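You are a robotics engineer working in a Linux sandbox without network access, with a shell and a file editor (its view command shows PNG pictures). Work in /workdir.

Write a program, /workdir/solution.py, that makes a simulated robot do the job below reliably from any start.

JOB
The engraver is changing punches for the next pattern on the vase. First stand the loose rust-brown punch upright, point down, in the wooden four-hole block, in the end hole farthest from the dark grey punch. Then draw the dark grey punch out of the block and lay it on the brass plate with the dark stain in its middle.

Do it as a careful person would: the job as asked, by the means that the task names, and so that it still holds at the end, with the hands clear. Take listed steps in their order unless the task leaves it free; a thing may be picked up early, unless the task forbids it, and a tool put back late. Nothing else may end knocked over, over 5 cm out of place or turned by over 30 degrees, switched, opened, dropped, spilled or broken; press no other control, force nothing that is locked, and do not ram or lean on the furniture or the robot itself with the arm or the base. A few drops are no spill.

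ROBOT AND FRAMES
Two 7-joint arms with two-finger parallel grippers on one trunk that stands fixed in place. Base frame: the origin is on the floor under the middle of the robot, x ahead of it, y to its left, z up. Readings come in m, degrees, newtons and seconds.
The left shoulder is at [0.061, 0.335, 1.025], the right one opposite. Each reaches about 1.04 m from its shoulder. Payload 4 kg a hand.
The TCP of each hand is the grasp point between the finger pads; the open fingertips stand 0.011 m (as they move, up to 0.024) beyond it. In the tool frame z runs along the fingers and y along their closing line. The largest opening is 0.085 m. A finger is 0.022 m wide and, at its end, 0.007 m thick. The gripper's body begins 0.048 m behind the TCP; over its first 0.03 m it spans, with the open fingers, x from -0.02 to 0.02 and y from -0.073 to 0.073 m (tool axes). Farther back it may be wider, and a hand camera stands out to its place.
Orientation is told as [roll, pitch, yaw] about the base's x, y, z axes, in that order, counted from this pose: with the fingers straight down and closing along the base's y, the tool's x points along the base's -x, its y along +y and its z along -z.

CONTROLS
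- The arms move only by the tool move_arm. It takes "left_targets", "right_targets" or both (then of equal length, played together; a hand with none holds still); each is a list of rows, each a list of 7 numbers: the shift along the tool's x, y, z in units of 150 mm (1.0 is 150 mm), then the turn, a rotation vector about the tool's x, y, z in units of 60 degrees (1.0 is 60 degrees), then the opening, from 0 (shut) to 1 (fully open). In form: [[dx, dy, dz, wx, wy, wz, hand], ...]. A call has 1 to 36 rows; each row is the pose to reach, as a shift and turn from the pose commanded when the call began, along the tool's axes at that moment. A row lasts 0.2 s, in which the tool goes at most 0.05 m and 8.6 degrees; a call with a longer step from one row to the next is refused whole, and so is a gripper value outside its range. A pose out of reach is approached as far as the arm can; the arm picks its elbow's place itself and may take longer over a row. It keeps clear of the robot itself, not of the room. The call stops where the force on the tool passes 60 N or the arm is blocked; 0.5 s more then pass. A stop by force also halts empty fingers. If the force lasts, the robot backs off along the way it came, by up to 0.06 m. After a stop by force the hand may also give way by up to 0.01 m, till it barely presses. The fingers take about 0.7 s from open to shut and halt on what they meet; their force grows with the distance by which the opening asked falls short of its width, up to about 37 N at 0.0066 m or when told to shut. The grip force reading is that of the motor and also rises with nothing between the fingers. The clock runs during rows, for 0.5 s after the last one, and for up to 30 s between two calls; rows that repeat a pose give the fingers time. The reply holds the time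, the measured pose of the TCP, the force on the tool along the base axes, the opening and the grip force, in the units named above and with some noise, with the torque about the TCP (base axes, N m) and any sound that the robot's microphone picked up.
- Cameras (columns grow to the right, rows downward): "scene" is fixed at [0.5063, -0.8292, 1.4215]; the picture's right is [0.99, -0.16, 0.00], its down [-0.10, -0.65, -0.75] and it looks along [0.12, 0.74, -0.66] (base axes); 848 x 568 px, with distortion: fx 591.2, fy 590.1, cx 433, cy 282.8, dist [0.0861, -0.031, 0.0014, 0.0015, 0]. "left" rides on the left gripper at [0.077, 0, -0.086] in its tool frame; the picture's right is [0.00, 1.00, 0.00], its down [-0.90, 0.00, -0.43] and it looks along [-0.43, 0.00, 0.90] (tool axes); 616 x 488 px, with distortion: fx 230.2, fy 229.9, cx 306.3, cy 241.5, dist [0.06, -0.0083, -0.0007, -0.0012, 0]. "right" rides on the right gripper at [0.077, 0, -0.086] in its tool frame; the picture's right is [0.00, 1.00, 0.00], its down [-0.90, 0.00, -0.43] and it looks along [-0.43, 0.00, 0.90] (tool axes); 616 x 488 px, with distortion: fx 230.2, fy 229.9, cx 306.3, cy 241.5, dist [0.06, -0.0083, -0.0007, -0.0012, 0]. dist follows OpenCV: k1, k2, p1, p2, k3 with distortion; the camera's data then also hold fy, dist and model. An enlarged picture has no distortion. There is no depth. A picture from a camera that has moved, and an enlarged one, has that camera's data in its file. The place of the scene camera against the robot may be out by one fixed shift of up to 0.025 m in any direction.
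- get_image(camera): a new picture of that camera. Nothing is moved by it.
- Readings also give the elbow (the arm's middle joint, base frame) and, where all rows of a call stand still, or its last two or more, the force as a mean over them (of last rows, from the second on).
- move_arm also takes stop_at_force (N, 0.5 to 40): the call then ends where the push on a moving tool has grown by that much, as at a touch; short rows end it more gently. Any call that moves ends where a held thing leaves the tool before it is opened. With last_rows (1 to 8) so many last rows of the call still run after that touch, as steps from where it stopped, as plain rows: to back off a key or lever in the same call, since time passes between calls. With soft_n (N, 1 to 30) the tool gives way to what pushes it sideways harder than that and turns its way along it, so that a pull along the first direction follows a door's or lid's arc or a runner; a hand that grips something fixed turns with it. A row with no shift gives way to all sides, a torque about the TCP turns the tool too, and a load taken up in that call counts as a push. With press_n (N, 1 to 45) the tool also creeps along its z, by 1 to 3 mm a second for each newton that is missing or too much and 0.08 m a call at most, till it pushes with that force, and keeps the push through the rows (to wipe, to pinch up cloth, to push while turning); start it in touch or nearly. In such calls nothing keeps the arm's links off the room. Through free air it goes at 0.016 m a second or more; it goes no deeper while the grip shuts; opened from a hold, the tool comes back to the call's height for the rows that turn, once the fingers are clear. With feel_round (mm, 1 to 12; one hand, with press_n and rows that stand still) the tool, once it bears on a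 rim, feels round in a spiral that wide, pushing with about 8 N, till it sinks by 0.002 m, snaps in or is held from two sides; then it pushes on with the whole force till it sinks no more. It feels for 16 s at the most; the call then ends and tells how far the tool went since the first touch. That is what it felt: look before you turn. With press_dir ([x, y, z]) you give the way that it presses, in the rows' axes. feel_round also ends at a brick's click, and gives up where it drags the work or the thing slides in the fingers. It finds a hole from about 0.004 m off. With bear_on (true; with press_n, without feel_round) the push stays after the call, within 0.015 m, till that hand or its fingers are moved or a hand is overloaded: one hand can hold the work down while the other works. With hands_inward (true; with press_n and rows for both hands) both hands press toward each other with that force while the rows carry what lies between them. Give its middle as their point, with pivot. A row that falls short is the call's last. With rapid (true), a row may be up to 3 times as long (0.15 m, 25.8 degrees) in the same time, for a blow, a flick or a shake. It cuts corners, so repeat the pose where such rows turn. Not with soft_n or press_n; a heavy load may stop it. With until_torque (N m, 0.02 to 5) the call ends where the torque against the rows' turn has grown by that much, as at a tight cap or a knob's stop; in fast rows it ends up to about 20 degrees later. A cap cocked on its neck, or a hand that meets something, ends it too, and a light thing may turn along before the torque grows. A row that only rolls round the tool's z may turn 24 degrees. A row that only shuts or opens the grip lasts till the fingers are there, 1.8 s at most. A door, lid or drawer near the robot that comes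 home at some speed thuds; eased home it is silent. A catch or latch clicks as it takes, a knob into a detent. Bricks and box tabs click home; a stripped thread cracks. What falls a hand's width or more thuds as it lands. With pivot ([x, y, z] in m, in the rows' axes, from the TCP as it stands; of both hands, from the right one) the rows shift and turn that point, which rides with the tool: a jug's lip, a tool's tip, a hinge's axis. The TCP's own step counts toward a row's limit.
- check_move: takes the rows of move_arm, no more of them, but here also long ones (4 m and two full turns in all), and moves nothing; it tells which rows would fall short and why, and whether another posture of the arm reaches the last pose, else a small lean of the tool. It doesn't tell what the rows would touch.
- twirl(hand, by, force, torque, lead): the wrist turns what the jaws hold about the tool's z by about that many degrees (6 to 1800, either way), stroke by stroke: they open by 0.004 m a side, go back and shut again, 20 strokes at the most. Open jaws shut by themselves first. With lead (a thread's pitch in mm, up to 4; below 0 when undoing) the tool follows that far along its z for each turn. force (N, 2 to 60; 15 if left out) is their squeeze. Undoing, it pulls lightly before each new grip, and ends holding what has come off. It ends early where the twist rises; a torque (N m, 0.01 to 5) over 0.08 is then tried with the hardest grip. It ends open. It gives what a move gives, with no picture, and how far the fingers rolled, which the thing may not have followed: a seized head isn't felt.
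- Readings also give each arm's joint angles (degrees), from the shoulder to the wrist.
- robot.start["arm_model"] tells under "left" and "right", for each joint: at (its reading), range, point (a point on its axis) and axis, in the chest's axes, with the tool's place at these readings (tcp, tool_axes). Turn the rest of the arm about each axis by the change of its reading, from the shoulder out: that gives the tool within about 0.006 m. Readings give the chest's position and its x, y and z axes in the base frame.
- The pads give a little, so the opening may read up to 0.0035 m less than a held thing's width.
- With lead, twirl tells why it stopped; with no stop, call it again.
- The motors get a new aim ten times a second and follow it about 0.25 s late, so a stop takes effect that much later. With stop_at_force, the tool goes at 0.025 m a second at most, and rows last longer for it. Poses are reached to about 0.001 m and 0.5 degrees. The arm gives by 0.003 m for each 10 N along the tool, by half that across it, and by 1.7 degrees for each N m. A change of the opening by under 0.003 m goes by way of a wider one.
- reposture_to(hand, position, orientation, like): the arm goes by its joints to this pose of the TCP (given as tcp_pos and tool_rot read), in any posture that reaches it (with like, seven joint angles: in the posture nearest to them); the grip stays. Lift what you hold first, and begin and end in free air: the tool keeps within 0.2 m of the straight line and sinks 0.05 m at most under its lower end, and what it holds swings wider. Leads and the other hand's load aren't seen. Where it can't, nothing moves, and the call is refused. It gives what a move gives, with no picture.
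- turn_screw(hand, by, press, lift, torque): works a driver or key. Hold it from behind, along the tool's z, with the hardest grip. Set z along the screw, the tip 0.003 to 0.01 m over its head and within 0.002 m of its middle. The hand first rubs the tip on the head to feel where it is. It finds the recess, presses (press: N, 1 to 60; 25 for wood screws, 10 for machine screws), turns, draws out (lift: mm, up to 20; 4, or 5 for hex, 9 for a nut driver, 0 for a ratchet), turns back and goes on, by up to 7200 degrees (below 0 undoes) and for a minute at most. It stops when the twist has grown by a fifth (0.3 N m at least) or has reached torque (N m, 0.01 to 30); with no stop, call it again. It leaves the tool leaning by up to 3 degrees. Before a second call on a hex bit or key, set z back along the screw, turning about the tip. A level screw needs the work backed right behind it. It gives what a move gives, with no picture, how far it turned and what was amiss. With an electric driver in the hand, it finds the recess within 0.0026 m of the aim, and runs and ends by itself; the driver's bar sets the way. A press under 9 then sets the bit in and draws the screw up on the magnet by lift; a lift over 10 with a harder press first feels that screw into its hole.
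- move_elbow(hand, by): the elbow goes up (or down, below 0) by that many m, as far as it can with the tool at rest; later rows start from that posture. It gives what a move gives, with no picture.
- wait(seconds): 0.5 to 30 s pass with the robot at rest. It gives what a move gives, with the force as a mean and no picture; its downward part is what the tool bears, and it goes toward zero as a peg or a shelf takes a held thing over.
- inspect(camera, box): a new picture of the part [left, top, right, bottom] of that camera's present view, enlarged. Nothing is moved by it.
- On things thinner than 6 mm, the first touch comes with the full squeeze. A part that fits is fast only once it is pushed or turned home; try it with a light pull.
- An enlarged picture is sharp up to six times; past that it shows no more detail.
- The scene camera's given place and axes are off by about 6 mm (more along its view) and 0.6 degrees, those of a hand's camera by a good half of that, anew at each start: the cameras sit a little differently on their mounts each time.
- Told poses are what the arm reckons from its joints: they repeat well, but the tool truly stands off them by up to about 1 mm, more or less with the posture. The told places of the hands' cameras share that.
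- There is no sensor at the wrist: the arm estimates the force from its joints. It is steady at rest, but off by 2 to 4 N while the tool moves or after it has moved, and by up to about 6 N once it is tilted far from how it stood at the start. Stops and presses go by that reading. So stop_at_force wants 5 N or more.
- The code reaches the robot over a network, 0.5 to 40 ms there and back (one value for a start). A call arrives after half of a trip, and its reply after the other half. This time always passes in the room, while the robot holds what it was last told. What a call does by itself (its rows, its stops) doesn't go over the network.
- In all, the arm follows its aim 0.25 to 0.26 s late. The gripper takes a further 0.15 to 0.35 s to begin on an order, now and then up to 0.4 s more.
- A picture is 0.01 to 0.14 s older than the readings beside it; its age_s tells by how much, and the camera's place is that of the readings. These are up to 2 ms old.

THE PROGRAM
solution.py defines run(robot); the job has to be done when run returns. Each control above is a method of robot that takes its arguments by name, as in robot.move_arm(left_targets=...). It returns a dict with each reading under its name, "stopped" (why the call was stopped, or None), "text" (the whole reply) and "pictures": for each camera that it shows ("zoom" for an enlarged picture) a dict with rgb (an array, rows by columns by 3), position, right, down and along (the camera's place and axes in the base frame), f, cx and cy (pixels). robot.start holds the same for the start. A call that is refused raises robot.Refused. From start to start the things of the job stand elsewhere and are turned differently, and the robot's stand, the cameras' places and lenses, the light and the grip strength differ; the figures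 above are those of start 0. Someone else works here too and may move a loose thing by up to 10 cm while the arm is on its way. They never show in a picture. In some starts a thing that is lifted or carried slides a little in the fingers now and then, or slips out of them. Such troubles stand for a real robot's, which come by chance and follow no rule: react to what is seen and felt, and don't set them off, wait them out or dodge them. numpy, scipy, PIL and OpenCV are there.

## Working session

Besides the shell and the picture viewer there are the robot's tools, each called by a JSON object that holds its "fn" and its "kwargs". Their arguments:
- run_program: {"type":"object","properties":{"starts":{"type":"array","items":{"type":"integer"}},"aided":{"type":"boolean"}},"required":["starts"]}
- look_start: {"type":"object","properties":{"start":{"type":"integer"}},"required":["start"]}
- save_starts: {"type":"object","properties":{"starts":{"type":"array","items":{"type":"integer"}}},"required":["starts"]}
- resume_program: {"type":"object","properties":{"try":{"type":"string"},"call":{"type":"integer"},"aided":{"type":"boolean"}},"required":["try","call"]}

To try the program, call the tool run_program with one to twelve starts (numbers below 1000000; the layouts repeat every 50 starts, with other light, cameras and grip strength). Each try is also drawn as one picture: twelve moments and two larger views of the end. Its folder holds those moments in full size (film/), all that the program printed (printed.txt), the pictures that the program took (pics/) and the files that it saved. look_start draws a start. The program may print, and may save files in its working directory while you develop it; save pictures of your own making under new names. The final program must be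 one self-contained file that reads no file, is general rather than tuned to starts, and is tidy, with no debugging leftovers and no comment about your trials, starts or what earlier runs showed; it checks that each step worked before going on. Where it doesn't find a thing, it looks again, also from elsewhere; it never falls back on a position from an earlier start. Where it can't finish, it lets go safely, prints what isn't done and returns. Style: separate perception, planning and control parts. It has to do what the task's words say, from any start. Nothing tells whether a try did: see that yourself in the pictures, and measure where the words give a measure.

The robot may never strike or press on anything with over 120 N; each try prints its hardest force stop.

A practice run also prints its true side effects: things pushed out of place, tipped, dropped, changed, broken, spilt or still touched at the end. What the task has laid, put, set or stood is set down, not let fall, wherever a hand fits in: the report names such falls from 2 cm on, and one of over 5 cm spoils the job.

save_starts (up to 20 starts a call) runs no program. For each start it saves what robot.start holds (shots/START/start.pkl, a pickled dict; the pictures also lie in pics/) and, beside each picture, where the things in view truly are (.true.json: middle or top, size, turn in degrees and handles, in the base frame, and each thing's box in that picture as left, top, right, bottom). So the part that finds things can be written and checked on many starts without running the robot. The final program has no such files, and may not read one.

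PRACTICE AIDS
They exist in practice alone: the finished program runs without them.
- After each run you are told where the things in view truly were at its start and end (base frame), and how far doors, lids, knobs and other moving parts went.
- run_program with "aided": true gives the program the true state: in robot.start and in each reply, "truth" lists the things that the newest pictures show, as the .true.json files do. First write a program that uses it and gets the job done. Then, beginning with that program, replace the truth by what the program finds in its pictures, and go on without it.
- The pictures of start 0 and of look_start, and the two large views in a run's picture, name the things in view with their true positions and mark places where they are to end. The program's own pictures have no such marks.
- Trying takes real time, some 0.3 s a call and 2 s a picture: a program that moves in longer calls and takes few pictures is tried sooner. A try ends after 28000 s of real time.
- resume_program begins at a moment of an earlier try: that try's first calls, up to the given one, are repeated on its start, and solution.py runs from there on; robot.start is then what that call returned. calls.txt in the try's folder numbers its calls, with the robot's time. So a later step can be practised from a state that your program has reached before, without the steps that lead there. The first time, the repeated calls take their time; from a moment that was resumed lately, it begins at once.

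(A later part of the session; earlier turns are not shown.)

```bash
cd /workdir && cat src/0_head.py src/a_geometry.py src/b_views.py src/c_block.py
```

```text
"""Change the engraver's punches: stand the brown one in the block, lay the grey one on the plate.

A punch is held near the fingertips with the hand slanted along it, so that one grip serves both a
lying and an upright punch, and the hand's own camera sees the point.

Parts: geometry, perception (pictures -> things), planning (things -> poses), control (poses ->
motion), and the job, which strings them together and checks each step.
Lengths are in metres and angles in degrees, in the base frame unless said otherwise.
"""
from contextlib import suppress
from dataclasses import dataclass, field, replace
from functools import cached_property
from itertools import chain, islice, product
from typing import NamedTuple

import cv2
import numpy as np
from scipy.optimize import least_squares, minimize
from scipy.spatial.transform import Rotation

# The things of the job
BLOCK_SIZE = np.array([0.170, 0.080, 0.052])
HOLE_OFFSETS = (-0.06, -0.02, 0.02, 0.06)       # along the block, from its middle
HOLE_WIDTH, HOLE_DEPTH = 0.014, 0.040
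PUNCH_LENGTH, PUNCH_RADIUS = 0.115, 0.0045
BARE_POINT, TAPER = 0.009, 0.033                # from the point: bright steel, then the dark taper
BARE_RADIUS = {"brown": 0.0027, "grey": 0.0020}  # where the bright steel ends
PLATE_RADIUS, PLATE_HEIGHT, PLATE_FLOOR = 0.099, 0.020, 0.003

# The robot (tool frame, but for the shoulders)
SHOULDERS = {"left": np.array([0.061, 0.335, 1.025]), "right": np.array([0.061, -0.335, 1.025])}
FINGERS_DOWN = np.diag([-1.0, 1.0, -1.0])       # the tool's axes at roll = pitch = yaw = 0
HAND_CAMERA = np.array([0.077, 0.0, -0.086])
HAND_CAMERA_AXES = np.array([[0.0, 1.0, 0.0], [-0.9027, 0.0, -0.4302], [-0.4302, 0.0, 0.9027]]).T
WRIST = np.array([0.0, 0.0, -0.31])
PAD_CORNER = np.array([-0.011, 0.0, 0.0243])    # of the nearly shut fingers, away from the camera
FULL_OPENING = 0.085

UP = np.array([0.0, 0.0, 1.0])
CAMERA_AXES = ("right", "down", "along")


class Trouble(Exception):
    """A step did not work out; the message says what was seen or felt."""
# ======================================================================================
# Geometry
# ======================================================================================

def unit(v):
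    v = np.asarray(v, float)
    return v / np.maximum(np.linalg.norm(v, axis=-1, keepdims=True), 1e-12)


def heading(degrees):
    """The level unit vector at this angle from the base's x axis."""
    a = np.radians(degrees)
    return np.array([np.cos(a), np.sin(a), 0.0])


def bearing(v):
    """The angle of a vector from the base's x axis, seen from above."""
    return float(np.degrees(np.arctan2(v[1], v[0])))


def angle_between(a, b):
    return float(np.degrees(np.arccos(np.clip(unit(a) @ unit(b), -1.0, 1.0))))


def level_distance(a, b):
    return float(np.linalg.norm((a - b)[:2]))


def wrap(degrees, near=0.0):
    """The same angle, within half a turn of `near`."""
    return (degrees - near + 180.0) % 360.0 - 180.0 + near


def turn(axis, degrees):
    """The matrix of a turn about an axis."""
    return Rotation.from_rotvec(unit(axis) * degrees, degrees=True).as_matrix()


def first(things):
    """The first of these that is not None, or None."""
    return next((thing for thing in things if thing is not None), None)


@dataclass(frozen=True)
class Pose:
    """A place of the TCP with roll, pitch and yaw. The yaw counts whole turns of the wrist too."""
    position: np.ndarray
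    angles: np.ndarray

    @classmethod
    def from_axes(cls, axes, rough_yaw):
        """The pose at the origin that has these axes."""
        roll, pitch, yaw = Rotation.from_matrix(axes @ FINGERS_DOWN).as_euler("xyz", degrees=True)
        return cls(np.zeros(3), np.array([roll, pitch, wrap(yaw, rough_yaw)]))

    @cached_property
    def axes(self):
        return Rotation.from_euler("xyz", self.angles, degrees=True).as_matrix() @ FINGERS_DOWN

    def to_base(self, points):
        return self.position + points @ self.axes.T

    def to_tool(self, points):
        return (points - self.position) @ self.axes

    def shifted(self, by):
        return Pose(self.position + by, self.angles)

    def putting(self, point, place):
        """Shifted so that a point of the tool frame comes to a place."""
        return self.shifted(place - self.to_base(point))

    def backed(self, distance):
        """Drawn back along the fingers."""
        return self.shifted(-self.axes[:, 2] * distance)

    def raised_to(self, height):
        return self.shifted(UP * max(height - self.position[2], 0.0))

    def toward(self, other, share):
        return Pose(self.position + share * (other.position - self.position),
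                    self.angles + share * (other.angles - self.angles))


@dataclass(frozen=True)
class Punch:
    colour: str
    point: np.ndarray
    axis: np.ndarray        # from the head to the point

    def at(self, distance):
        """The place on its axis so far from the point."""
        return self.point - np.multiply.outer(distance, self.axis)

    @property
    def middle(self):
        return self.at(PUNCH_LENGTH / 2)

    @property
    def ends(self):
        return self.at(np.array([0.0, PUNCH_LENGTH]))

    @property
    def lean(self):
        """Its angle from upright, point down."""
        return angle_between(self.axis, -UP)

    def nearest(self, points):
        """The places on its axis that are nearest to these points."""
        return self.at(np.clip((self.point - points) @ self.axis, 0.0, PUNCH_LENGTH))

    def shifted(self, by):
        return Punch(self.colour, self.point + by, self.axis)

    def reversed(self):
        """The punch that has its dark part in the same place, but its point at the other end."""
        return Punch(self.colour, self.at(PUNCH_LENGTH + BARE_POINT), -self.axis)

    def to_base(self, pose):
        return Punch(self.colour, pose.to_base(self.point), pose.axes @ self.axis)

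    def to_tool(self, pose):
        return Punch(self.colour, pose.to_tool(self.point), self.axis @ pose.axes)


@dataclass(frozen=True)
class Block:
    top: np.ndarray         # the middle of its top face
    yaw: float              # of the row of holes

    @property
    def axes(self):
        return np.column_stack([heading(self.yaw), heading(self.yaw + 90), UP])

    @property
    def bench(self):
        """The height of what it stands on."""
        return self.top[2] - BLOCK_SIZE[2]

    def to_base(self, points):
        return self.top + np.asarray(points) @ self.axes.T

    def hole(self, index):
        """The middle of a hole's mouth."""
        return self.to_base([HOLE_OFFSETS[index], 0.0, 0.0])

    def corners(self):
        return self.to_base(np.array(list(product((-0.5, 0.5), (-0.5, 0.5), (0.0, -1.0)))) * BLOCK_SIZE)

    def from_middle(self, points):
        return (points - self.top) @ self.axes + UP * BLOCK_SIZE[2] / 2

    def outside_by(self, points):
        """How far points are from the solid block."""
        return np.linalg.norm(np.maximum(np.abs(self.from_middle(points)) - BLOCK_SIZE / 2, 0.0), axis=-1)

    def hides(self, points, eye):
        """Which points lie behind the block, as seen from the eye."""
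        origin, half = self.from_middle(eye), BLOCK_SIZE / 2 + (0.002, 0.002, -0.002)
        sight = self.from_middle(points) - origin + 1e-9
        crossings = np.array([(-half - origin) / sight, (half - origin) / sight])
        return crossings.min(axis=0).max(axis=-1) < np.minimum(crossings.max(axis=0).min(axis=-1), 1.0)
# ======================================================================================
# Perception: pictures, and fitting models of edges to them
# ======================================================================================

class Edges(NamedTuple):
    """Samples of a model's edges. The picture's `channel` rises across each toward `outward`."""
    channel: str
    points: np.ndarray
    tangents: np.ndarray
    outward: np.ndarray
    weights: np.ndarray

    def placed(self, frame):
        """The same edges in the base frame, if they are given in that of a pose or a block."""
        return self._replace(points=frame.to_base(self.points), tangents=self.tangents @ frame.axes.T,
                             outward=self.outward @ frame.axes.T)


def straight_edges(channel, lines, count):
    """Edges from lines given as (one end, other end, outward, weight), `count` samples on each."""
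    a, b, outward, weights = (np.repeat(np.array(part, float), count, axis=0) for part in zip(*lines))
    share = np.tile((np.arange(count) + 0.5) / count, len(lines))[:, None]
    return Edges(channel, a + share * (b - a), unit(b - a), outward, weights)


class View:
    """A picture with its camera's model.

    `mount` corrects the told camera: a shift and a rotation vector in its own axes.
    `opening` is that of the fingers in front of a hand's camera, and `screen` a block that may hide things.
    """
    FULL_CONTRAST = {"light": 0.35, "not brown": 0.4, "not grey": 0.4, "not wood": 0.10, "not brass": 0.10}

    def __init__(self, picture, mount=np.zeros(6), opening=None, screen=None):
        self.picture, self.mount, self.opening, self.screen = picture, mount, opening, screen
        self.rgb = np.asarray(picture["rgb"])
        told = Rotation.from_matrix(np.column_stack([picture[name] for name in CAMERA_AXES]))
        self.origin = np.asarray(picture["position"], float) + told.apply(mount[:3])
        self.axes = (told * Rotation.from_rotvec(mount[3:])).as_matrix()
        self.focal = np.array([picture["f"], picture.get("fy", picture["f"])], float)
        self.centre = np.array([picture["cx"], picture["cy"]], float)
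        self.dist = np.asarray(picture.get("dist", np.zeros(5)), float)

    def shifted(self, by):
        """The same picture, taken to be from a slightly different place."""
        return View({**self.picture, "position": self.picture["position"] + by}, self.mount, self.opening)

    def screened(self, block):
        """The same picture, for looking at things that a block may hide."""
        return View(self.picture, self.mount, self.opening, block)

    def project(self, points):
        local = (points - self.origin) @ self.axes
        x, y = np.moveaxis(local[..., :2] / np.maximum(local[..., 2:], 1e-3), -1, 0)
        k1, k2, p1, p2, k3 = self.dist
        r2 = np.minimum(x * x + y * y, 3.0)
        gain = 1 + r2 * (k1 + r2 * (k2 + r2 * k3))
        return np.stack([x * gain + 2 * p1 * x * y + p2 * (r2 + 2 * x * x),
                         y * gain + 2 * p2 * x * y + p1 * (r2 + 2 * y * y)], -1) * self.focal + self.centre

    def rays(self, pixels):
        flat = (np.asarray(pixels, float).reshape(-1, 1, 2) - self.centre) / self.focal
        flat = cv2.undistortPoints(flat, np.eye(3), self.dist).reshape(-1, 2)
        return unit(np.column_stack([flat, np.ones(len(flat))]) @ self.axes.T)

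    def pixels_per_metre(self, points):
        return self.focal[0] / np.maximum((points - self.origin) @ self.axes[:, 2], 1e-3)

    def shows(self, points):
        """Which points lie in the picture, past the fingers or between them, and not behind the screen."""
        right, down, along = np.moveaxis((points - self.origin) @ self.axes, -1, 0)
        pixels = self.project(points)
        seen = np.all((pixels > 2) & (pixels < np.array(self.rgb.shape[1::-1]) - 3), axis=-1) & (along > 0.02)
        if self.opening is not None:
            between = np.abs(right) < 3.2 * min(self.opening, 0.03) * along
            seen &= down < np.where(between, 0.6, 0.08) * along
        return seen if self.screen is None else seen & ~self.screen.hides(points, self.origin)

    @cached_property
    def channels(self):
        """Log brightness, and hues measured from the grey of the room, so that colour casts drop out."""
        rgb = self.rgb.astype(np.float32)
        light = np.log(cv2.GaussianBlur(rgb.mean(axis=2), (0, 0), 0.6) + 25)
        r, g, b = cv2.split(np.log(cv2.GaussianBlur(rgb, (0, 0), 1.0) + 6))
        red, yellow = r - g, g - b
        greyish = (light > np.median(light)) & (red + yellow < 0.33)
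        if greyish.any():
            red, yellow = red - np.median(red[greyish]), yellow - np.median(yellow[greyish])
        return {"light": light, "red": red,
                "not brown": light - 1.5 * np.clip(red, 0.0, 0.3),
                "not grey": light + 2.5 * np.clip(yellow, -0.25, 0.0),
                "not wood": -np.clip(np.minimum(red, 1.3 * yellow), 0.0, 0.16),
                "not brass": -np.clip(yellow - 1.2 * np.maximum(red - 0.06, 0.0), 0.0, 0.2)}

    def sample(self, channel, pixels):
        flat = np.clip(pixels, -1e4, 1e4).astype(np.float32).reshape(-1, pixels.shape[-2], 2)
        values = cv2.remap(self.channels[channel], flat, None, cv2.INTER_LINEAR, borderMode=cv2.BORDER_REPLICATE)
        return values.reshape(pixels.shape[:-1])

    def edge_frames(self, edges):
        """Where the samples of edges lie in the picture, their outward normals, and what each counts."""
        pixels = self.project(edges.points)
        along = unit(self.project(edges.points + 1e-4 * edges.tangents) - pixels)
        normals = np.stack([along[..., 1], -along[..., 0]], -1)
        outward = self.project(edges.points + 1e-4 * edges.outward) - pixels
        normals *= np.sign((normals * outward).sum(-1, keepdims=True))
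        return pixels, normals, edges.weights * self.shows(edges.points)

    def contrast(self, edges, gap):
        """How clearly each sample of the edges is there (-1 to 1), and what it counts."""
        pixels, normals, weights = self.edge_frames(edges)
        step = normals * np.maximum(gap * self.pixels_per_metre(edges.points), 1.5)[..., None]
        rise = self.sample(edges.channel, pixels + step) - self.sample(edges.channel, pixels - step)
        return np.clip(rise / self.FULL_CONTRAST[edges.channel], -1.0, 1.0), weights

    def find_edges(self, edges, reach):
        """The steepest rise within `reach` of each sample: its pixel, its normal, and its weight."""
        pixels, normals, weights = self.edge_frames(edges)
        span = np.clip(reach * self.pixels_per_metre(edges.points), 2.0, 40.0)[:, None]
        offsets = np.arange(-np.ceil(span.max()) - 2, np.ceil(span.max()) + 2.1, 0.5)
        lines = pixels[:, None] + offsets[:, None] * normals[:, None]
        along = normals[:, None, ::-1] * [1, -1]
        profile = sum(self.sample(edges.channel, lines + k * along) for k in (-1.2, 0.0, 1.2)) / 3
        rise, offsets = profile[:, 4:] - profile[:, :-4], offsets[2:-2]
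        best = np.argmax((rise * np.maximum(1 - 0.6 * (offsets / span) ** 2, 0.0))[:, 1:-1], axis=1) + 1
        before, peak, after = (rise[np.arange(len(rise)), best + k] for k in (-1, 0, 1))
        between = np.clip(0.5 * (after - before) / np.maximum(2 * peak - before - after, 1e-6), -1.0, 1.0)
        found = pixels + (offsets[best] + 0.5 * between)[:, None] * normals
        return found, normals, weights * np.clip(2 * peak / self.FULL_CONTRAST[edges.channel], 0.0, 1.0)


def support(view, model_edges, gap):
    """How well a view bears out a model, from -1 to 1. Leading axes of the edges are alternatives."""
    total = weight = 0.0
    for edges in model_edges:
        contrast, weights = view.contrast(edges, gap)
        total, weight = total + (contrast * weights).sum(-1), weight + weights.sum(-1)
    whole = sum(np.sum(edges.weights, axis=-1) for edges in model_edges)
    return total / np.maximum(weight, 0.4 * whole + 1e-9)


def fit_edges(views, model, spread, reaches, start=None):
    """The parameters with which `model(parameters, view)` lies best on the edges in the views.

    Parameters are expected within about `spread` of zero. Edges are sought within each of the
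    `reaches` in turn, and those that disagree with the rest lose their say.
    """
    spread = np.asarray(spread, float)
    scaled = np.zeros(len(spread)) if start is None else start / spread
    for reach in reaches:
        sought = [[view.find_edges(edges, reach) for edges in model(scaled * spread, view)] for view in views]

        def misfit(guess):
            parts = [guess]
            for view, finds in zip(views, sought):
                for edges, (found, normals, weights) in zip(model(guess * spread, view), finds):
                    off = ((view.project(edges.points) - found) * normals).sum(-1)
                    slack = np.maximum(0.25 * reach * view.pixels_per_metre(edges.points), 0.6)
                    parts.append(np.sign(off) * np.sqrt(2 * weights * np.log1p((off / slack) ** 2)))
            return np.concatenate(parts)

        scaled = least_squares(misfit, scaled, max_nfev=12, xtol=1e-4, ftol=1e-4).x
    return scaled * spread
# ======================================================================================
# Perception: the hand cameras' mounts, the block and the plate
# ======================================================================================

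def open_hand_outline():
    """The outline of the fully open pads and of the palm, dark against the bench (tool frame)."""
    lines = []
    for side in (-1.0, 1.0):
        inner, outer, tip, palm = side * 0.0416, side * 0.0496, 0.0082, -0.0491
        lines += [((0.011, inner + side * 0.002, tip), (0.011, outer - side * 0.001, tip), (0, 0, 1), 1.5),
                  ((0.006, inner, tip), (-0.005, inner, tip), (0, -side, 0), 1.0),
                  ((-0.0082, inner, tip - 0.007), (-0.0082, inner, tip - 0.034), (0, -side, 0), 1.0),
                  ((0.011, outer, tip - 0.001), (0.011, outer, tip - 0.006), (0, side, 0), 0.5),
                  ((0.0117, side * 0.0105, palm), (0.0117, side * 0.015, palm), (1, 0, 1), 1.0),
                  ((0.0112, side * 0.0156, palm), (0.0087, side * 0.0156, palm), (0, side, 0), 0.5)]
    return straight_edges("light", lines, 8)


def calibrate_mount(picture, pose):
    """How a hand camera truly sits, from where its open fingers appear, and how well they stand out."""
    view = View(picture)
    outline = open_hand_outline().placed(pose)

    def model(mount, _view=None):
        local = (outline.points - view.origin) @ view.axes - mount[..., None, :3]
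        local = local @ Rotation.from_rotvec(mount[..., 3:]).as_matrix()
        return [outline._replace(points=view.origin + local @ view.axes.T)]

    steps = np.arange(-0.016, 0.0161, 0.001)
    trials = np.array([(*shift, 0, 0, 0) for shift in product(steps[2:-2], steps[2:-2], steps[::2])])
    start = trials[np.argmax(support(view, model(trials), 0.001))]
    mount = fit_edges([view], model, [0.008] * 3 + [0.005] * 3, (0.002, 0.001, 0.0006), start)
    return mount, support(view, model(mount), 0.0008)


def block_edges(block, view):
    """The block's outline against the bench, and the rims of its holes."""
    eye = (view.origin - block.top) @ block.axes
    half = BLOCK_SIZE[:2] / 2 - 0.0004
    outline, rims = [], []
    for across, sign in product((0, 1), (-1.0, 1.0)):
        out, along = np.eye(3)[across] * sign, np.eye(3)[1 - across]
        top = out * half[across]
        foot, run = top - UP * BLOCK_SIZE[2], along * (half[1 - across] - 0.004)
        faces_eye = eye[across] * sign > half[across]
        outline += [(top - run, top + run, out + UP, 0.0 if faces_eye else 1.0),
                    (foot - run, foot + run, out - UP, 0.3 if faces_eye else 0.0)]
        for offset in HOLE_OFFSETS:
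            rim, run = np.array([offset, 0.0, 0.0]) + out * HOLE_WIDTH / 2, along * HOLE_WIDTH * 0.4
            rims.append((rim - run, rim + run, out, 1.0))
    return [straight_edges("not wood", outline, 12).placed(block), straight_edges("light", rims, 4).placed(block)]


def refine_block(views, guess, reaches=(0.008, 0.004, 0.002, 0.001)):
    """The block near `guess`, or None if the views don't show one there."""
    def moved(by):
        return Block(guess.top + by[:3], guess.yaw + by[3])

    block = moved(fit_edges(views, lambda by, view: block_edges(moved(by), view), [0.01, 0.01, 0.01, 5.0], reaches))
    for view in views:
        outline, rims = block_edges(block, view)
        if support(view, [outline], 0.003) < 0.5 or support(view, [rims], 0.002) < 0.3:
            return None
    return block


def block_from_outline(view, hull):
    """The place of a block whose outline best covers this convex one, and how well (0 to 1)."""
    area = cv2.contourArea(hull)
    moments = cv2.moments(hull)
    ray = view.rays([moments["m10"] / moments["m00"], moments["m01"] / moments["m00"]])[0]

    def outline(place):
        return cv2.convexHull(view.project(Block(place[:3], place[3]).corners()).astype(np.float32))

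    def overlap(place):
        trial = outline(place)
        shared = cv2.intersectConvexConvex(trial, hull)[0]
        return shared / (area + cv2.contourArea(trial) - shared)

    def sized(yaw):
        distance = 0.6
        for _ in range(3):
            place = np.array([*(view.origin + ray * distance + UP * BLOCK_SIZE[2] / 2), yaw])
            distance *= np.sqrt(cv2.contourArea(outline(place)) / area)
        return place

    start = max((sized(yaw) for yaw in range(-90, 90, 10)), key=overlap)
    simplex = start + np.vstack([np.zeros(4), np.diag([0.006, 0.006, 0.006, 4.0])])
    best = minimize(lambda place: -overlap(place), start, method="Nelder-Mead",
                    options={"initial_simplex": simplex, "maxfev": 250})
    return Block(best.x[:3], best.x[3]), -best.fun


def spot_blocks(view):
    """Rough places of wood-coloured things of the block's shape within reach, the likeliest first."""
    wood = (view.channels["not wood"] < -0.085).astype(np.uint8)
    wood = cv2.morphologyEx(wood, cv2.MORPH_OPEN, np.ones((3, 3), np.uint8))
    wood = cv2.morphologyEx(wood, cv2.MORPH_CLOSE, np.ones((5, 5), np.uint8))
    found = []
    for contour in cv2.findContours(wood, cv2.RETR_EXTERNAL, cv2.CHAIN_APPROX_SIMPLE)[0]:
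        if cv2.contourArea(contour) > 500:
            block, overlap = block_from_outline(view, cv2.convexHull(contour).astype(np.float32))
            if overlap > 0.7 and within_reach(block.top):
                found.append((overlap, block))
    return [block for _, block in sorted(found, key=lambda pair: -pair[0])]


def find_block(view):
    """The four-hole block in a close view, or None."""
    return first(refine_block([view], guess) for guess in spot_blocks(view))


def within_reach(points):
    """Whether points lie ahead of the robot and at arm's length of a shoulder."""
    nearest = np.min([np.linalg.norm(points - shoulder, axis=-1) for shoulder in SHOULDERS.values()], axis=0)
    return (nearest < 1.04) & (points[..., 0] > 0.3)


def level_map(view, channel, centre, half_width, pitch):
    """A channel as seen from straight above on a level square: its points, values, and which are in view."""
    steps = np.arange(-half_width, half_width, pitch)
    points = centre + np.dstack([*np.meshgrid(steps, steps), np.zeros((len(steps), len(steps)))])
    return points, view.sample(channel, view.project(points)), view.shows(points) & within_reach(points)


def plate_edges(centre):
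    """The rim of a plate whose foot has its middle at `centre`."""
    outward = np.array([heading(a) for a in range(0, 360, 5)])
    points = centre + UP * PLATE_HEIGHT + outward * PLATE_RADIUS
    return [Edges("not brass", points, np.cross(UP, outward), outward, np.ones(len(points)))]


def refine_plate(view, guess, enough=0.45):
    """The middle of the foot of the plate near `guess`, or None if the view doesn't show one there."""
    by = fit_edges([view], lambda by, _: plate_edges(guess + [*by, 0.0]), [0.02, 0.02], (0.02, 0.01, 0.005))
    centre = guess + [*by, 0.0]
    return centre if support(view, plate_edges(centre), 0.008) > enough else None


def stain_depth(view, centre):
    """How much darker the middle of a plate is than the rest of its floor (log brightness)."""
    def brightness(radii):
        points = centre + UP * PLATE_FLOOR + np.array([heading(a) * r for a in range(0, 360, 15) for r in radii])
        return np.median(view.sample("light", view.project(points)))
    return brightness((0.045, 0.052)) - brightness((0.008, 0.013, 0.018))


def find_plate(view, around):
    """The middle of the foot of the brass plate with the plainest stain near a place on the bench, or None."""
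    pitch = 0.005
    points, hue, seen = level_map(view, "not brass", around + UP * PLATE_HEIGHT, 0.7, pitch)
    radius = pitch * np.hypot(*np.mgrid[-26:27, -26:27])
    disc, ring = radius < PLATE_RADIUS, (radius > PLATE_RADIUS + 0.005) & (radius < PLATE_RADIUS + 0.03)
    score = cv2.filter2D((seen & (hue < -0.1)).astype(np.float32), -1, disc / disc.sum() - ring / ring.sum())
    peaks = (score > 0.4) & (score == cv2.dilate(score, np.ones((25, 25), np.uint8)))
    plates = [refine_plate(view, guess - UP * PLATE_HEIGHT) for guess in points[peaks][:6]]
    plates = [centre for centre in plates if centre is not None and stain_depth(view, centre) > 0.03]
    return max(plates, key=lambda centre: stain_depth(view, centre), default=None)


def find_free_places(view, around):
    """Places near one on the bench where it is bare for a punch's length across, the nearest first."""
    pitch = 0.005
    points, light, seen = level_map(view, "light", around, 0.25, pitch)
    if not seen.any():
        return []
    even = cv2.morphologyEx(light, cv2.MORPH_GRADIENT, np.ones((3, 3), np.uint8)) < 0.2
    bare = seen & even & (np.abs(light - np.median(light[seen])) < 0.35)
    room = pitch * cv2.distanceTransform(np.pad(bare, 1).astype(np.uint8), cv2.DIST_L2, 5)[1:-1, 1:-1]
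    places = points[::3, ::3][room[::3, ::3] > PUNCH_LENGTH / 2 + 0.01]
    return sorted(places, key=lambda place: level_distance(place, around))
```

```bash
cd /workdir && cat src/d_punch.py src/e_plan.py
```

```text
# ======================================================================================
# Perception: punches
# ======================================================================================

def punch_edges(punch, view, beyond=None, thicker=0.0, swapped=0.0):
    """The outline of a punch's dark part. Leading axes of its point and axis are alternatives.

    With `beyond`, a place and a direction, only what lies on that side of the place is in sight.
    `swapped` is the share of the taper that is moved to the other end.
    """
    flank, cap = np.linspace(BARE_POINT + 0.002, PUNCH_LENGTH - 0.005, 24), np.array([-0.35, 0.0, 0.35])
    distances = np.concatenate([flank, flank, np.full(3, BARE_POINT), np.full(3, PUNCH_LENGTH)])[:, None]
    across = np.concatenate([np.full(24, -1.0), np.full(24, 1.0), cap, cap])[:, None]
    end = np.repeat([0.0, 1.0, -1.0], [48, 3, 3])[:, None]     # flanks, where the steel begins, head
    own, other = np.interp([distances, PUNCH_LENGTH + BARE_POINT - distances], (BARE_POINT, TAPER),
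                           (BARE_RADIUS[punch.colour], PUNCH_RADIUS))
    radii = own + swapped * (other - own) + thicker

    axis = punch.axis[..., None, :]
    centres = punch.point[..., None, :] - distances * axis
    sight = unit(centres - view.origin)
    side = unit(np.cross(axis, sight))
    rim = np.where(end < 0, 0.8 * np.sign((sight * axis).sum(-1, keepdims=True)), -end)
    points = centres + radii * (across * side + rim * np.sqrt(1 - across ** 2) * np.cross(side, axis))
    weights = np.broadcast_to(1.0 + np.abs(end[:, 0]), points.shape[:-1])
    if beyond is not None:
        weights = weights * ((centres - beyond[0]) @ beyond[1] > 0)
    tangents, outward = np.where(end == 0, axis, side), np.where(end == 0, across * side, end * axis)
    return [Edges(f"not {punch.colour}", points, tangents, outward, weights)]


def punch_support(views, punch, gap, beyond=None):
    """How well the least convinced of the views bears out a punch."""
    return np.min([support(view, punch_edges(punch, view, beyond), gap) for view in views], axis=0)


def steel_doubt(view, punch):
    """Up to 0.3 where the end of a punch's taper is lighter than the rest of it, as its bare steel would be."""
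    taper = punch.at(np.array([[0.012, 0.014, 0.016], [0.022, 0.026, 0.030]]))
    end, rest = view.sample("light", view.project(taper)).mean(axis=1)
    return np.clip(end - rest - 0.12, 0.0, 0.3)


def likeliest(views, trials, gap, beyond=None, doubt=lambda view, trials: 0.0):
    """The one of many alternatives of a punch that the views bear out best."""
    points, axes = (part.reshape(-1, 3) for part in np.broadcast_arrays(trials.point, trials.axis))
    trials = Punch(trials.colour, points, axes)
    best = np.argmax(sum(support(view, punch_edges(trials, view, beyond), gap) - doubt(view, trials) for view in views))
    return Punch(trials.colour, points[best], axes[best])


def refine_punch(views, guess, spread, beyond=None, reaches=(0.003, 0.0015, 0.001)):
    """The punch that lies best on the views' edges; its ends are expected within `spread` (x, y, z) of the guess."""
    def moved(by):
        axis = unit(guess.axis + by[3:6] * 2 / PUNCH_LENGTH)
        return Punch(guess.colour, guess.middle + by[:3] + axis * PUNCH_LENGTH / 2, axis)

    return moved(fit_edges(views, lambda by, view: punch_edges(moved(by), view, beyond, by[6]),
                           [*spread, *spread, 0.0003], reaches))


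def settle_punch(views, guess, spread, beyond=None):
    """The refined punch, or None if the views don't bear it out."""
    punch = refine_punch(views, guess, spread, beyond)
    return punch if punch_support(views, punch, 0.0015, beyond) > 0.55 else None


def swapped_share(views, punch, beyond=None):
    """About 0 if the views show a taper at the end taken for the point, 1 if at the other, else in between."""
    def model(by, view):
        return punch_edges(punch, view, beyond, by[0], 0.5 + by[1])

    return 0.5 + fit_edges(views, model, (0.0003, 0.5), (0.003, 0.0015))[1]


def colour_of(views, punch):
    """Whether the upper shaft of a punch is brown or grey."""
    shaft = punch.at(np.linspace(0.045, 0.105, 20))
    redness = np.concatenate([view.sample("red", view.project(shaft))[view.shows(shaft)] for view in views])
    return "brown" if 2 * np.sum(redness > 0.10) > len(redness) else "grey"


def spot_lying_punches(view, colour, around, half_width):
    """Rough places of dark strokes of a punch's size and colour on a level surface, the likeliest first."""
    pitch = 0.002
    points, light, seen = level_map(view, f"not {colour}", around + UP * PUNCH_RADIUS, half_width, pitch)
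    offsets = pitch * np.dstack([*np.meshgrid(np.arange(-40, 41), np.arange(-40, 41)), np.zeros((81, 81))])
    bearings, scores = np.arange(0, 180, 5), []
    for angle in bearings:
        along, across = heading(angle), heading(angle + 90)
        sides = [cv2.warpAffine(light, np.column_stack([np.eye(2), sign * across[:2] * 0.009 / pitch]), light.shape,
                                borderMode=cv2.BORDER_REPLICATE) for sign in (-1, 1)]
        ridge = np.clip((np.minimum(*sides) - light) / View.FULL_CONTRAST[f"not {colour}"], 0.0, 1.0) * seen
        line, out = np.maximum(1 - np.abs(offsets @ across) / pitch, 0.0), np.abs(offsets @ along)
        shaft, past = line * (out < 0.05), line * (out > 0.06) * (out < 0.08)
        scores.append(cv2.filter2D(ridge, -1, shaft / shaft.sum() - 0.5 * past / past.sum()))
    score, angles = np.max(scores, axis=0), bearings[np.argmax(scores, axis=0)]
    peaks = (score > 0.4) & (score == cv2.dilate(score, np.ones((21, 21), np.uint8)))
    strokes = []
    for middle, axis, strength in zip(points[peaks], map(heading, angles[peaks]), score[peaks]):
        stroke = Punch(colour, middle + axis * PUNCH_LENGTH / 2, axis)
        if all(level_distance(middle, other.middle) > 0.03 for _, other in strokes):
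            strokes.append((strength - 0.3 * (colour_of([view], stroke) != colour), stroke))
    return [stroke for strength, stroke in sorted(strokes, key=lambda pair: -pair[0]) if strength > 0.4]


def match_lying_punch(view, guess, along, across):
    """The likeliest place of a punch within these distances of `guess`, at the same height."""
    steps = product(np.arange(-along, along + 1e-6, 0.002), np.arange(-across, across + 1e-6, 0.002))
    shifts = np.array(list(steps)) @ [heading(bearing(guess.axis) + angle) for angle in (0, 90)]
    axes = np.array([turn(UP, angle) @ guess.axis for angle in range(-8, 9, 2)])
    return likeliest([view], Punch(guess.colour, guess.middle + shifts[:, None] + axes * PUNCH_LENGTH / 2, axes), 0.002)


def track_lying_punch(view, guess):
    """The punch near `guess`, at the same height and pointing the same way, or None."""
    return settle_punch([view], match_lying_punch(view, guess, 0.008, 0.008), (0.01, 0.01, 0.0002))


def confirm_lying_punch(views, stroke):
    """The punch that two close views show at a stroke, or None. It may lie aslant."""
    rises = np.arange(-0.06, 0.061, 0.003)[:, None]
    fits = []
    for view in views:
        ends = match_lying_punch(view, stroke, 0.036, 0.016).at(np.array([BARE_POINT, PUNCH_LENGTH]))
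        lower, upper = (end + rises * (end - view.origin) / (end - view.origin)[2] for end in ends)
        axes = unit(lower[:, None] - upper)
        trials = Punch(stroke.colour, (lower[:, None] + upper) / 2 + axes * (PUNCH_LENGTH + BARE_POINT) / 2, axes)
        fits.append(refine_punch(views, likeliest(views, trials, 0.002), (0.01, 0.01, 0.01)))
    punch = max(fits, key=lambda fit: punch_support(views, fit, 0.0015))
    if swapped_share(views, punch) > 0.5:
        punch = refine_punch(views, punch.reversed(), (0.01, 0.01, 0.01))
    if (punch_support(views, punch, 0.0015) < 0.72 or swapped_share(views, punch) > 0.3
            or colour_of(views, punch) != punch.colour):
        return None
    axis = heading(bearing(punch.axis)) if abs(punch.lean - 90.0) < 4.0 else punch.axis
    return Punch(punch.colour, punch.middle + axis * PUNCH_LENGTH / 2, axis)


def above_block(block):
    """Where the part of a standing punch that is in sight begins."""
    return block.top + UP * 0.004, UP


def find_standing_punches(views, block):
    """The punches that two close views show in the block, by the index of their hole."""
    floors = np.array(list(product(*[(-0.004, 0.0, 0.004)] * 2, [-HOLE_DEPTH])))[:, None]
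    mouths = np.array(list(product(*[np.arange(-0.003, 0.0031, 0.00075)] * 2, [0.0])))
    standing = {}
    for index in range(len(HOLE_OFFSETS)):
        trials = Punch("grey", block.hole(index) + floors @ block.axes.T, unit(floors - mouths) @ block.axes.T)
        guess = likeliest(views, trials, 0.002, above_block(block))
        punch = settle_punch(views, guess, (0.004, 0.004, 0.0002), above_block(block))
        if punch is not None:
            standing[index] = replace(punch, colour=colour_of(views, punch))
    return standing


def track_standing_punch(view, guess, block):
    """The punch a little to the left or right of `guess`, or None."""
    shifts = np.outer(np.arange(-0.006, 0.0061, 0.001), view.axes[:, 0])
    guess = likeliest([view], guess.shifted(shifts), 0.002, above_block(block))
    return settle_punch([view], guess, (0.001, 0.001, 0.0002), above_block(block))


def find_held_punch(views, expected, pose):
    """The punch in a hand, which may have slid along itself or swung between the pads, or None.

    The first view is the hand's own; the swing shows only in a second view from the side.
    """
    grip = expected.nearest(pose.to_base(PAD_CORNER))
    beyond = (grip + expected.axis * 0.026, expected.axis)
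    reaches = np.arange(0.045, PUNCH_LENGTH, 0.002)[:, None, None, None]
    closing = pose.axes[:, 1]
    inward = np.cross(closing, expected.axis)

    def best(guess, turned_about, angles, shifted_along, seen_in):
        axes = np.array([turn(turned_about, angle) @ guess.axis for angle in angles])
        places = guess.nearest(grip) + np.outer((-0.002, 0.0, 0.002), shifted_along)[:, None]
        return likeliest(seen_in, Punch(guess.colour, places + reaches * axes, axes), 0.002, beyond, steel_doubt)

    guess = best(expected, inward, range(-8, 9, 2), closing, views[:1])
    if len(views) == 1:
        punch = settle_punch(views, guess, (0.001, 0.001, 0.001), beyond)
    else:
        punch = settle_punch(views, best(guess, closing, range(-30, 31, 2), inward, views), (0.004,) * 3, beyond)
    return punch if punch is not None and swapped_share(views, punch, beyond) < 0.6 else None
# ======================================================================================
# Planning
# ======================================================================================

SLANT = 30.0            # of the hand along a punch that is to be stood up or drawn out
GRIP_AT = 0.076         # from the point: near the centre of weight, and clear of the block
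GRIPS = (GRIP_AT, 0.055, 0.095, 0.038)
SKEWS = (0, 5, -5, 10, -10, 18, -18, 28, -28, 40, -40)
WRIST_REACH = 0.715     # from the shoulder
TRAVEL_HEIGHT = 0.25    # over the bench: a punch that hangs from the hand clears one in the block
RESTING_SLOPE = 0.035   # of a punch as it is let go of in its hole
WORK_OPENING = 0.024
OUTWARD = {"left": 1.0, "right": -1.0}


@dataclass
class World:
    """What has been seen so far."""
    safe_height: float
    block: Block = None
    standing: dict = field(default_factory=dict)    # the punches in the block, by hole
    plate: np.ndarray = None

    def see_block(self, block):
        """Take over a new sighting of the block. Its holes keep their numbers and their punches."""
        if self.block is not None:
            block = Block(block.top, self.block.yaw + wrap(2 * (block.yaw - self.block.yaw)) / 2)
            self.standing = {hole: punch.shifted(block.hole(hole) - self.block.hole(hole))
                             for hole, punch in self.standing.items()}
        self.block, self.safe_height = block, block.bench + TRAVEL_HEIGHT

    def on_bench(self, place):
        return np.array([place[0], place[1], self.block.bench])

    def room_around(self, points, ignoring=None):
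        """How far points are from the bench, the block, the plate's rim and the punches in the block."""
        rooms = [points[:, 2] - self.block.bench, self.block.outside_by(points)]
        rooms += [np.linalg.norm(points - punch.nearest(points), axis=1) - PUNCH_RADIUS
                  for punch in self.standing.values() if punch is not ignoring]
        if self.plate is not None:
            off = points - self.plate - UP * PLATE_HEIGHT
            rooms.append(np.hypot(np.linalg.norm(off[:, :2], axis=1) - PLATE_RADIUS, off[:, 2]))
        return np.min(rooms, axis=0)


class Grasp(NamedTuple):
    side: str
    pose: Pose
    opening: float
    held: Punch         # in the tool frame


def hand_balls(opening):
    """Balls that cover the hand and its camera: their centres in the tool frame, and their radii."""
    balls = [(*HAND_CAMERA, 0.03), (0.04, 0.0, -0.1, 0.03)] + [(0.0, 0.0, z, 0.045) for z in (-0.1, -0.16, -0.22)]
    for side in (-1.0, 1.0):
        balls += [(x, side * (opening / 2 + 0.004), 0.018, 0.005) for x in (-0.006, 0.006)]
        balls += [(0.0, side * (opening / 2 + 0.006), 0.0, 0.011), (0.0, side * (opening / 2 + 0.014), -0.022, 0.015),
                  (0.0, side * (opening / 4 + 0.036), -0.055, 0.021)]
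    balls = np.array(balls)
    return balls[:, :3], balls[:, 3]


def wrist_offset(side, pose):
    return pose.to_base(WRIST) - SHOULDERS[side]


def feasible(side, pose, opening, world, ignoring=None):
    """Whether the arm is long enough for a pose, and the hand fits in there just before it touches down."""
    if np.linalg.norm(wrist_offset(side, pose)) > WRIST_REACH:
        return False
    centres, radii = hand_balls(opening)
    return np.min(world.room_around(pose.to_base(centres) + UP * 0.006, ignoring) - radii) > 0.002


def drawn_in(side, pose):
    """The pose, moved toward the shoulder at the same height if the arm is too short for it."""
    offset = wrist_offset(side, pose)
    level, most = np.linalg.norm(offset[:2]), np.sqrt(max(WRIST_REACH ** 2 - offset[2] ** 2, 0.01))
    return pose if level <= most else pose.shifted(offset * [1, 1, 0] * (most / level - 1))


def sides_for(place):
    """Both sides, that of the nearer shoulder first."""
    return sorted(OUTWARD, key=lambda side: level_distance(place, SHOULDERS[side]))


def usable_yaw(side, yaw):
    """The same yaw, counted within the turns that this wrist can make."""
    return wrap(yaw, 145.0 * OUTWARD[side])


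def line(start, goal, step=0.035):
    """Poses along a straight way, close enough together for the arm's rows."""
    count = max(np.linalg.norm(goal.position - start.position) / step, np.linalg.norm(goal.angles - start.angles) / 6.5)
    return [start.toward(goal, share) for share in np.linspace(0, 1, max(int(np.ceil(count)), 1) + 1)[1:]]


def route(side, start, goal, safe_height):
    """Poses that lead up, across and down to the goal."""
    corners = [start, start.raised_to(safe_height), goal.raised_to(safe_height), goal]
    return [drawn_in(side, pose) for a, b in zip(corners, corners[1:]) for pose in line(a, b, 0.028)]


def viewpoint(target, distance, pitch, yaw):
    """The pose that has a target in the middle of what the hand's camera sees past the fingers."""
    return Pose(target, np.array([0.0, pitch, yaw])).putting(HAND_CAMERA + [0.0, 0.0, distance], target)


def overview(side, target, elevation, safe_height):
    """A pose for looking at a target from the robot's side and from above."""
    yaw = bearing(target - SHOULDERS[side]) + 40.0 * OUTWARD[side]
    return drawn_in(side, viewpoint(target, 0.33, elevation - 90.0, yaw).raised_to(safe_height))


def side_view(side, target, other_yaw):
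    """A pose for looking at a target across the other hand, which points at it with this yaw."""
    azimuth = other_yaw - 65.0 * OUTWARD[side]
    return drawn_in(side, viewpoint(target, 0.36, 55.0, usable_yaw(side, azimuth + 180.0)))


def rest_pose(side, safe_height):
    """A pose out of the other arm's way."""
    return Pose(np.array([0.48, 0.48 * OUTWARD[side], safe_height + 0.03]), np.array([0.0, 0.0, 70.0 * OUTWARD[side]]))


def holding(colour, slant, depth, grip=GRIP_AT, backwards=False):
    """A punch in the tool frame, `depth` inside the leading corner of pads that are slanted along it."""
    along, _, ahead = turn((0, 1, 0), -slant).T
    axis = -along if backwards else along
    return Punch(colour, PAD_CORNER - ahead * depth + axis * grip, axis)


def grip_of(held):
    """How far from its point a held punch is gripped."""
    return (held.point - PAD_CORNER) @ held.axis


def points_ahead(held):
    """Whether a held punch's point stands well out from the fingers, in sight of the hand's camera."""
    return held.axis[0] > 0 and grip_of(held) > 0.064


def pose_for(held, punch, angles):
    """The pose nearest to these angles that brings a held punch to where `punch` is."""
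    rough = Pose(np.zeros(3), np.asarray(angles, float))
    axis = rough.axes @ held.axis
    swing = turn(np.cross(axis, punch.axis), angle_between(axis, punch.axis))
    return Pose.from_axes(swing @ rough.axes, angles[2]).putting(held.point, punch.point)


def level_pose(side, held, punch):
    """The pose that brings a held punch to where a lying one is, with the camera on top."""
    way = np.sign(held.axis[0])
    slant = np.degrees(np.arctan2(way * held.axis[2], way * held.axis[0]))
    return pose_for(held, punch, (0.0, slant, usable_yaw(side, bearing(way * punch.axis) + 180.0)))


def upright_poses(side, held, punch):
    """Poses that bring a held punch to where a standing one is, the easiest on the wrist first."""
    slant = np.degrees(np.arctan2(held.axis[2], held.axis[0]))
    return [pose_for(held, punch, (0.0, slant - 90.0, yaw * OUTWARD[side]))
            for yaw in (12, 24, 0, 36, -12, 50, -24, 65, 80)]


def in_hole(colour, block, hole, height=-HOLE_DEPTH):
    """A punch over a hole, with its point this high over the mouth.

    The hole is wider than the punch. It is let go of barely leaning, away from the robot, and all
    but resting on the rim, since toppling across the hole would make its point skid.
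    """
    away = max((heading(block.yaw + angle) for angle in (0, 90, 180, 270)), key=lambda way: way[0])
    foot = away * (HOLE_WIDTH / 2 - PUNCH_RADIUS - 0.0003 - HOLE_DEPTH * RESTING_SLOPE)
    return Punch(colour, block.hole(hole) + foot + UP * height, -unit(UP + away * RESTING_SLOPE))


def laid_at(colour, place, point_bearing):
    """A punch lying with its middle on a place."""
    axis = heading(point_bearing)
    return Punch(colour, place + UP * PUNCH_RADIUS + axis * PUNCH_LENGTH / 2, axis)


def stand_poses(side, held, world, hole):
    """Poses in which the hand stands what it holds in a hole, if it is held fit for that."""
    if not points_ahead(held) or not 0.25 < held.axis[2] < 0.75:
        return []
    poses = upright_poses(side, held, in_hole(held.colour, world.block, hole))
    return [pose for pose in poses if feasible(side, pose, WORK_OPENING, world, world.standing.get(hole))]


def lay_poses(side, held, world, place):
    """Poses in which the hand lays what it holds on a place, the easiest on the arm first."""
    poses = [level_pose(side, held, laid_at(held.colour, place, angle)) for angle in range(0, 360, 15)]
    return sorted((pose for pose in poses if feasible(side, pose, WORK_OPENING, world)),
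                  key=lambda pose: abs(pose.angles[2] - 110.0 * OUTWARD[side])
                  + 1500.0 * max(np.linalg.norm(wrist_offset(side, pose)) - 0.65, 0.0))


def lying_grasps(punch, world, sides=tuple(OUTWARD), skews=SKEWS, grips=GRIPS):
    """Ways to pick up a lying punch. Pads that come down askew turn it as they shut, and reach farther."""
    for skew, grip, slant, backwards, side in product(skews, grips, (SLANT, 0.0, 50.0), (False, True), sides):
        held = holding(punch.colour, slant, PUNCH_RADIUS, grip, backwards)
        axis = turn(UP, skew) @ punch.axis
        pose = level_pose(side, held, Punch(punch.colour, punch.at(grip) + axis * grip, axis))
        opening = WORK_OPENING + 0.0002 * abs(skew)
        if feasible(side, pose, opening, world):
            yield Grasp(side, pose, opening, held)


def standing_grasps(punch, world, sides):
    """Ways to take hold of a punch in the block."""
    held = holding(punch.colour, SLANT, 0.007)
    for side in sides:
        for pose in upright_poses(side, held, punch):
            if feasible(side, pose, 1.5 * WORK_OPENING, world, punch):
                yield Grasp(side, pose, 1.5 * WORK_OPENING, held)


def handy_lay_poses(side, held, world, places, delivers):
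    """Poses that lay a held punch on a free place so that the next grasp of it `delivers`."""
    for place in places:
        for pose in lay_poses(side, held, world, place):
            laid = held.to_base(pose)
            ways = (lying_grasps(laid, world, skews=[skew], grips=[GRIP_AT]) for skew in (-5, 5))
            if all(any(delivers(grasp.side, grasp.held) for grasp in grasps) for grasps in ways):
                yield pose
                break
```

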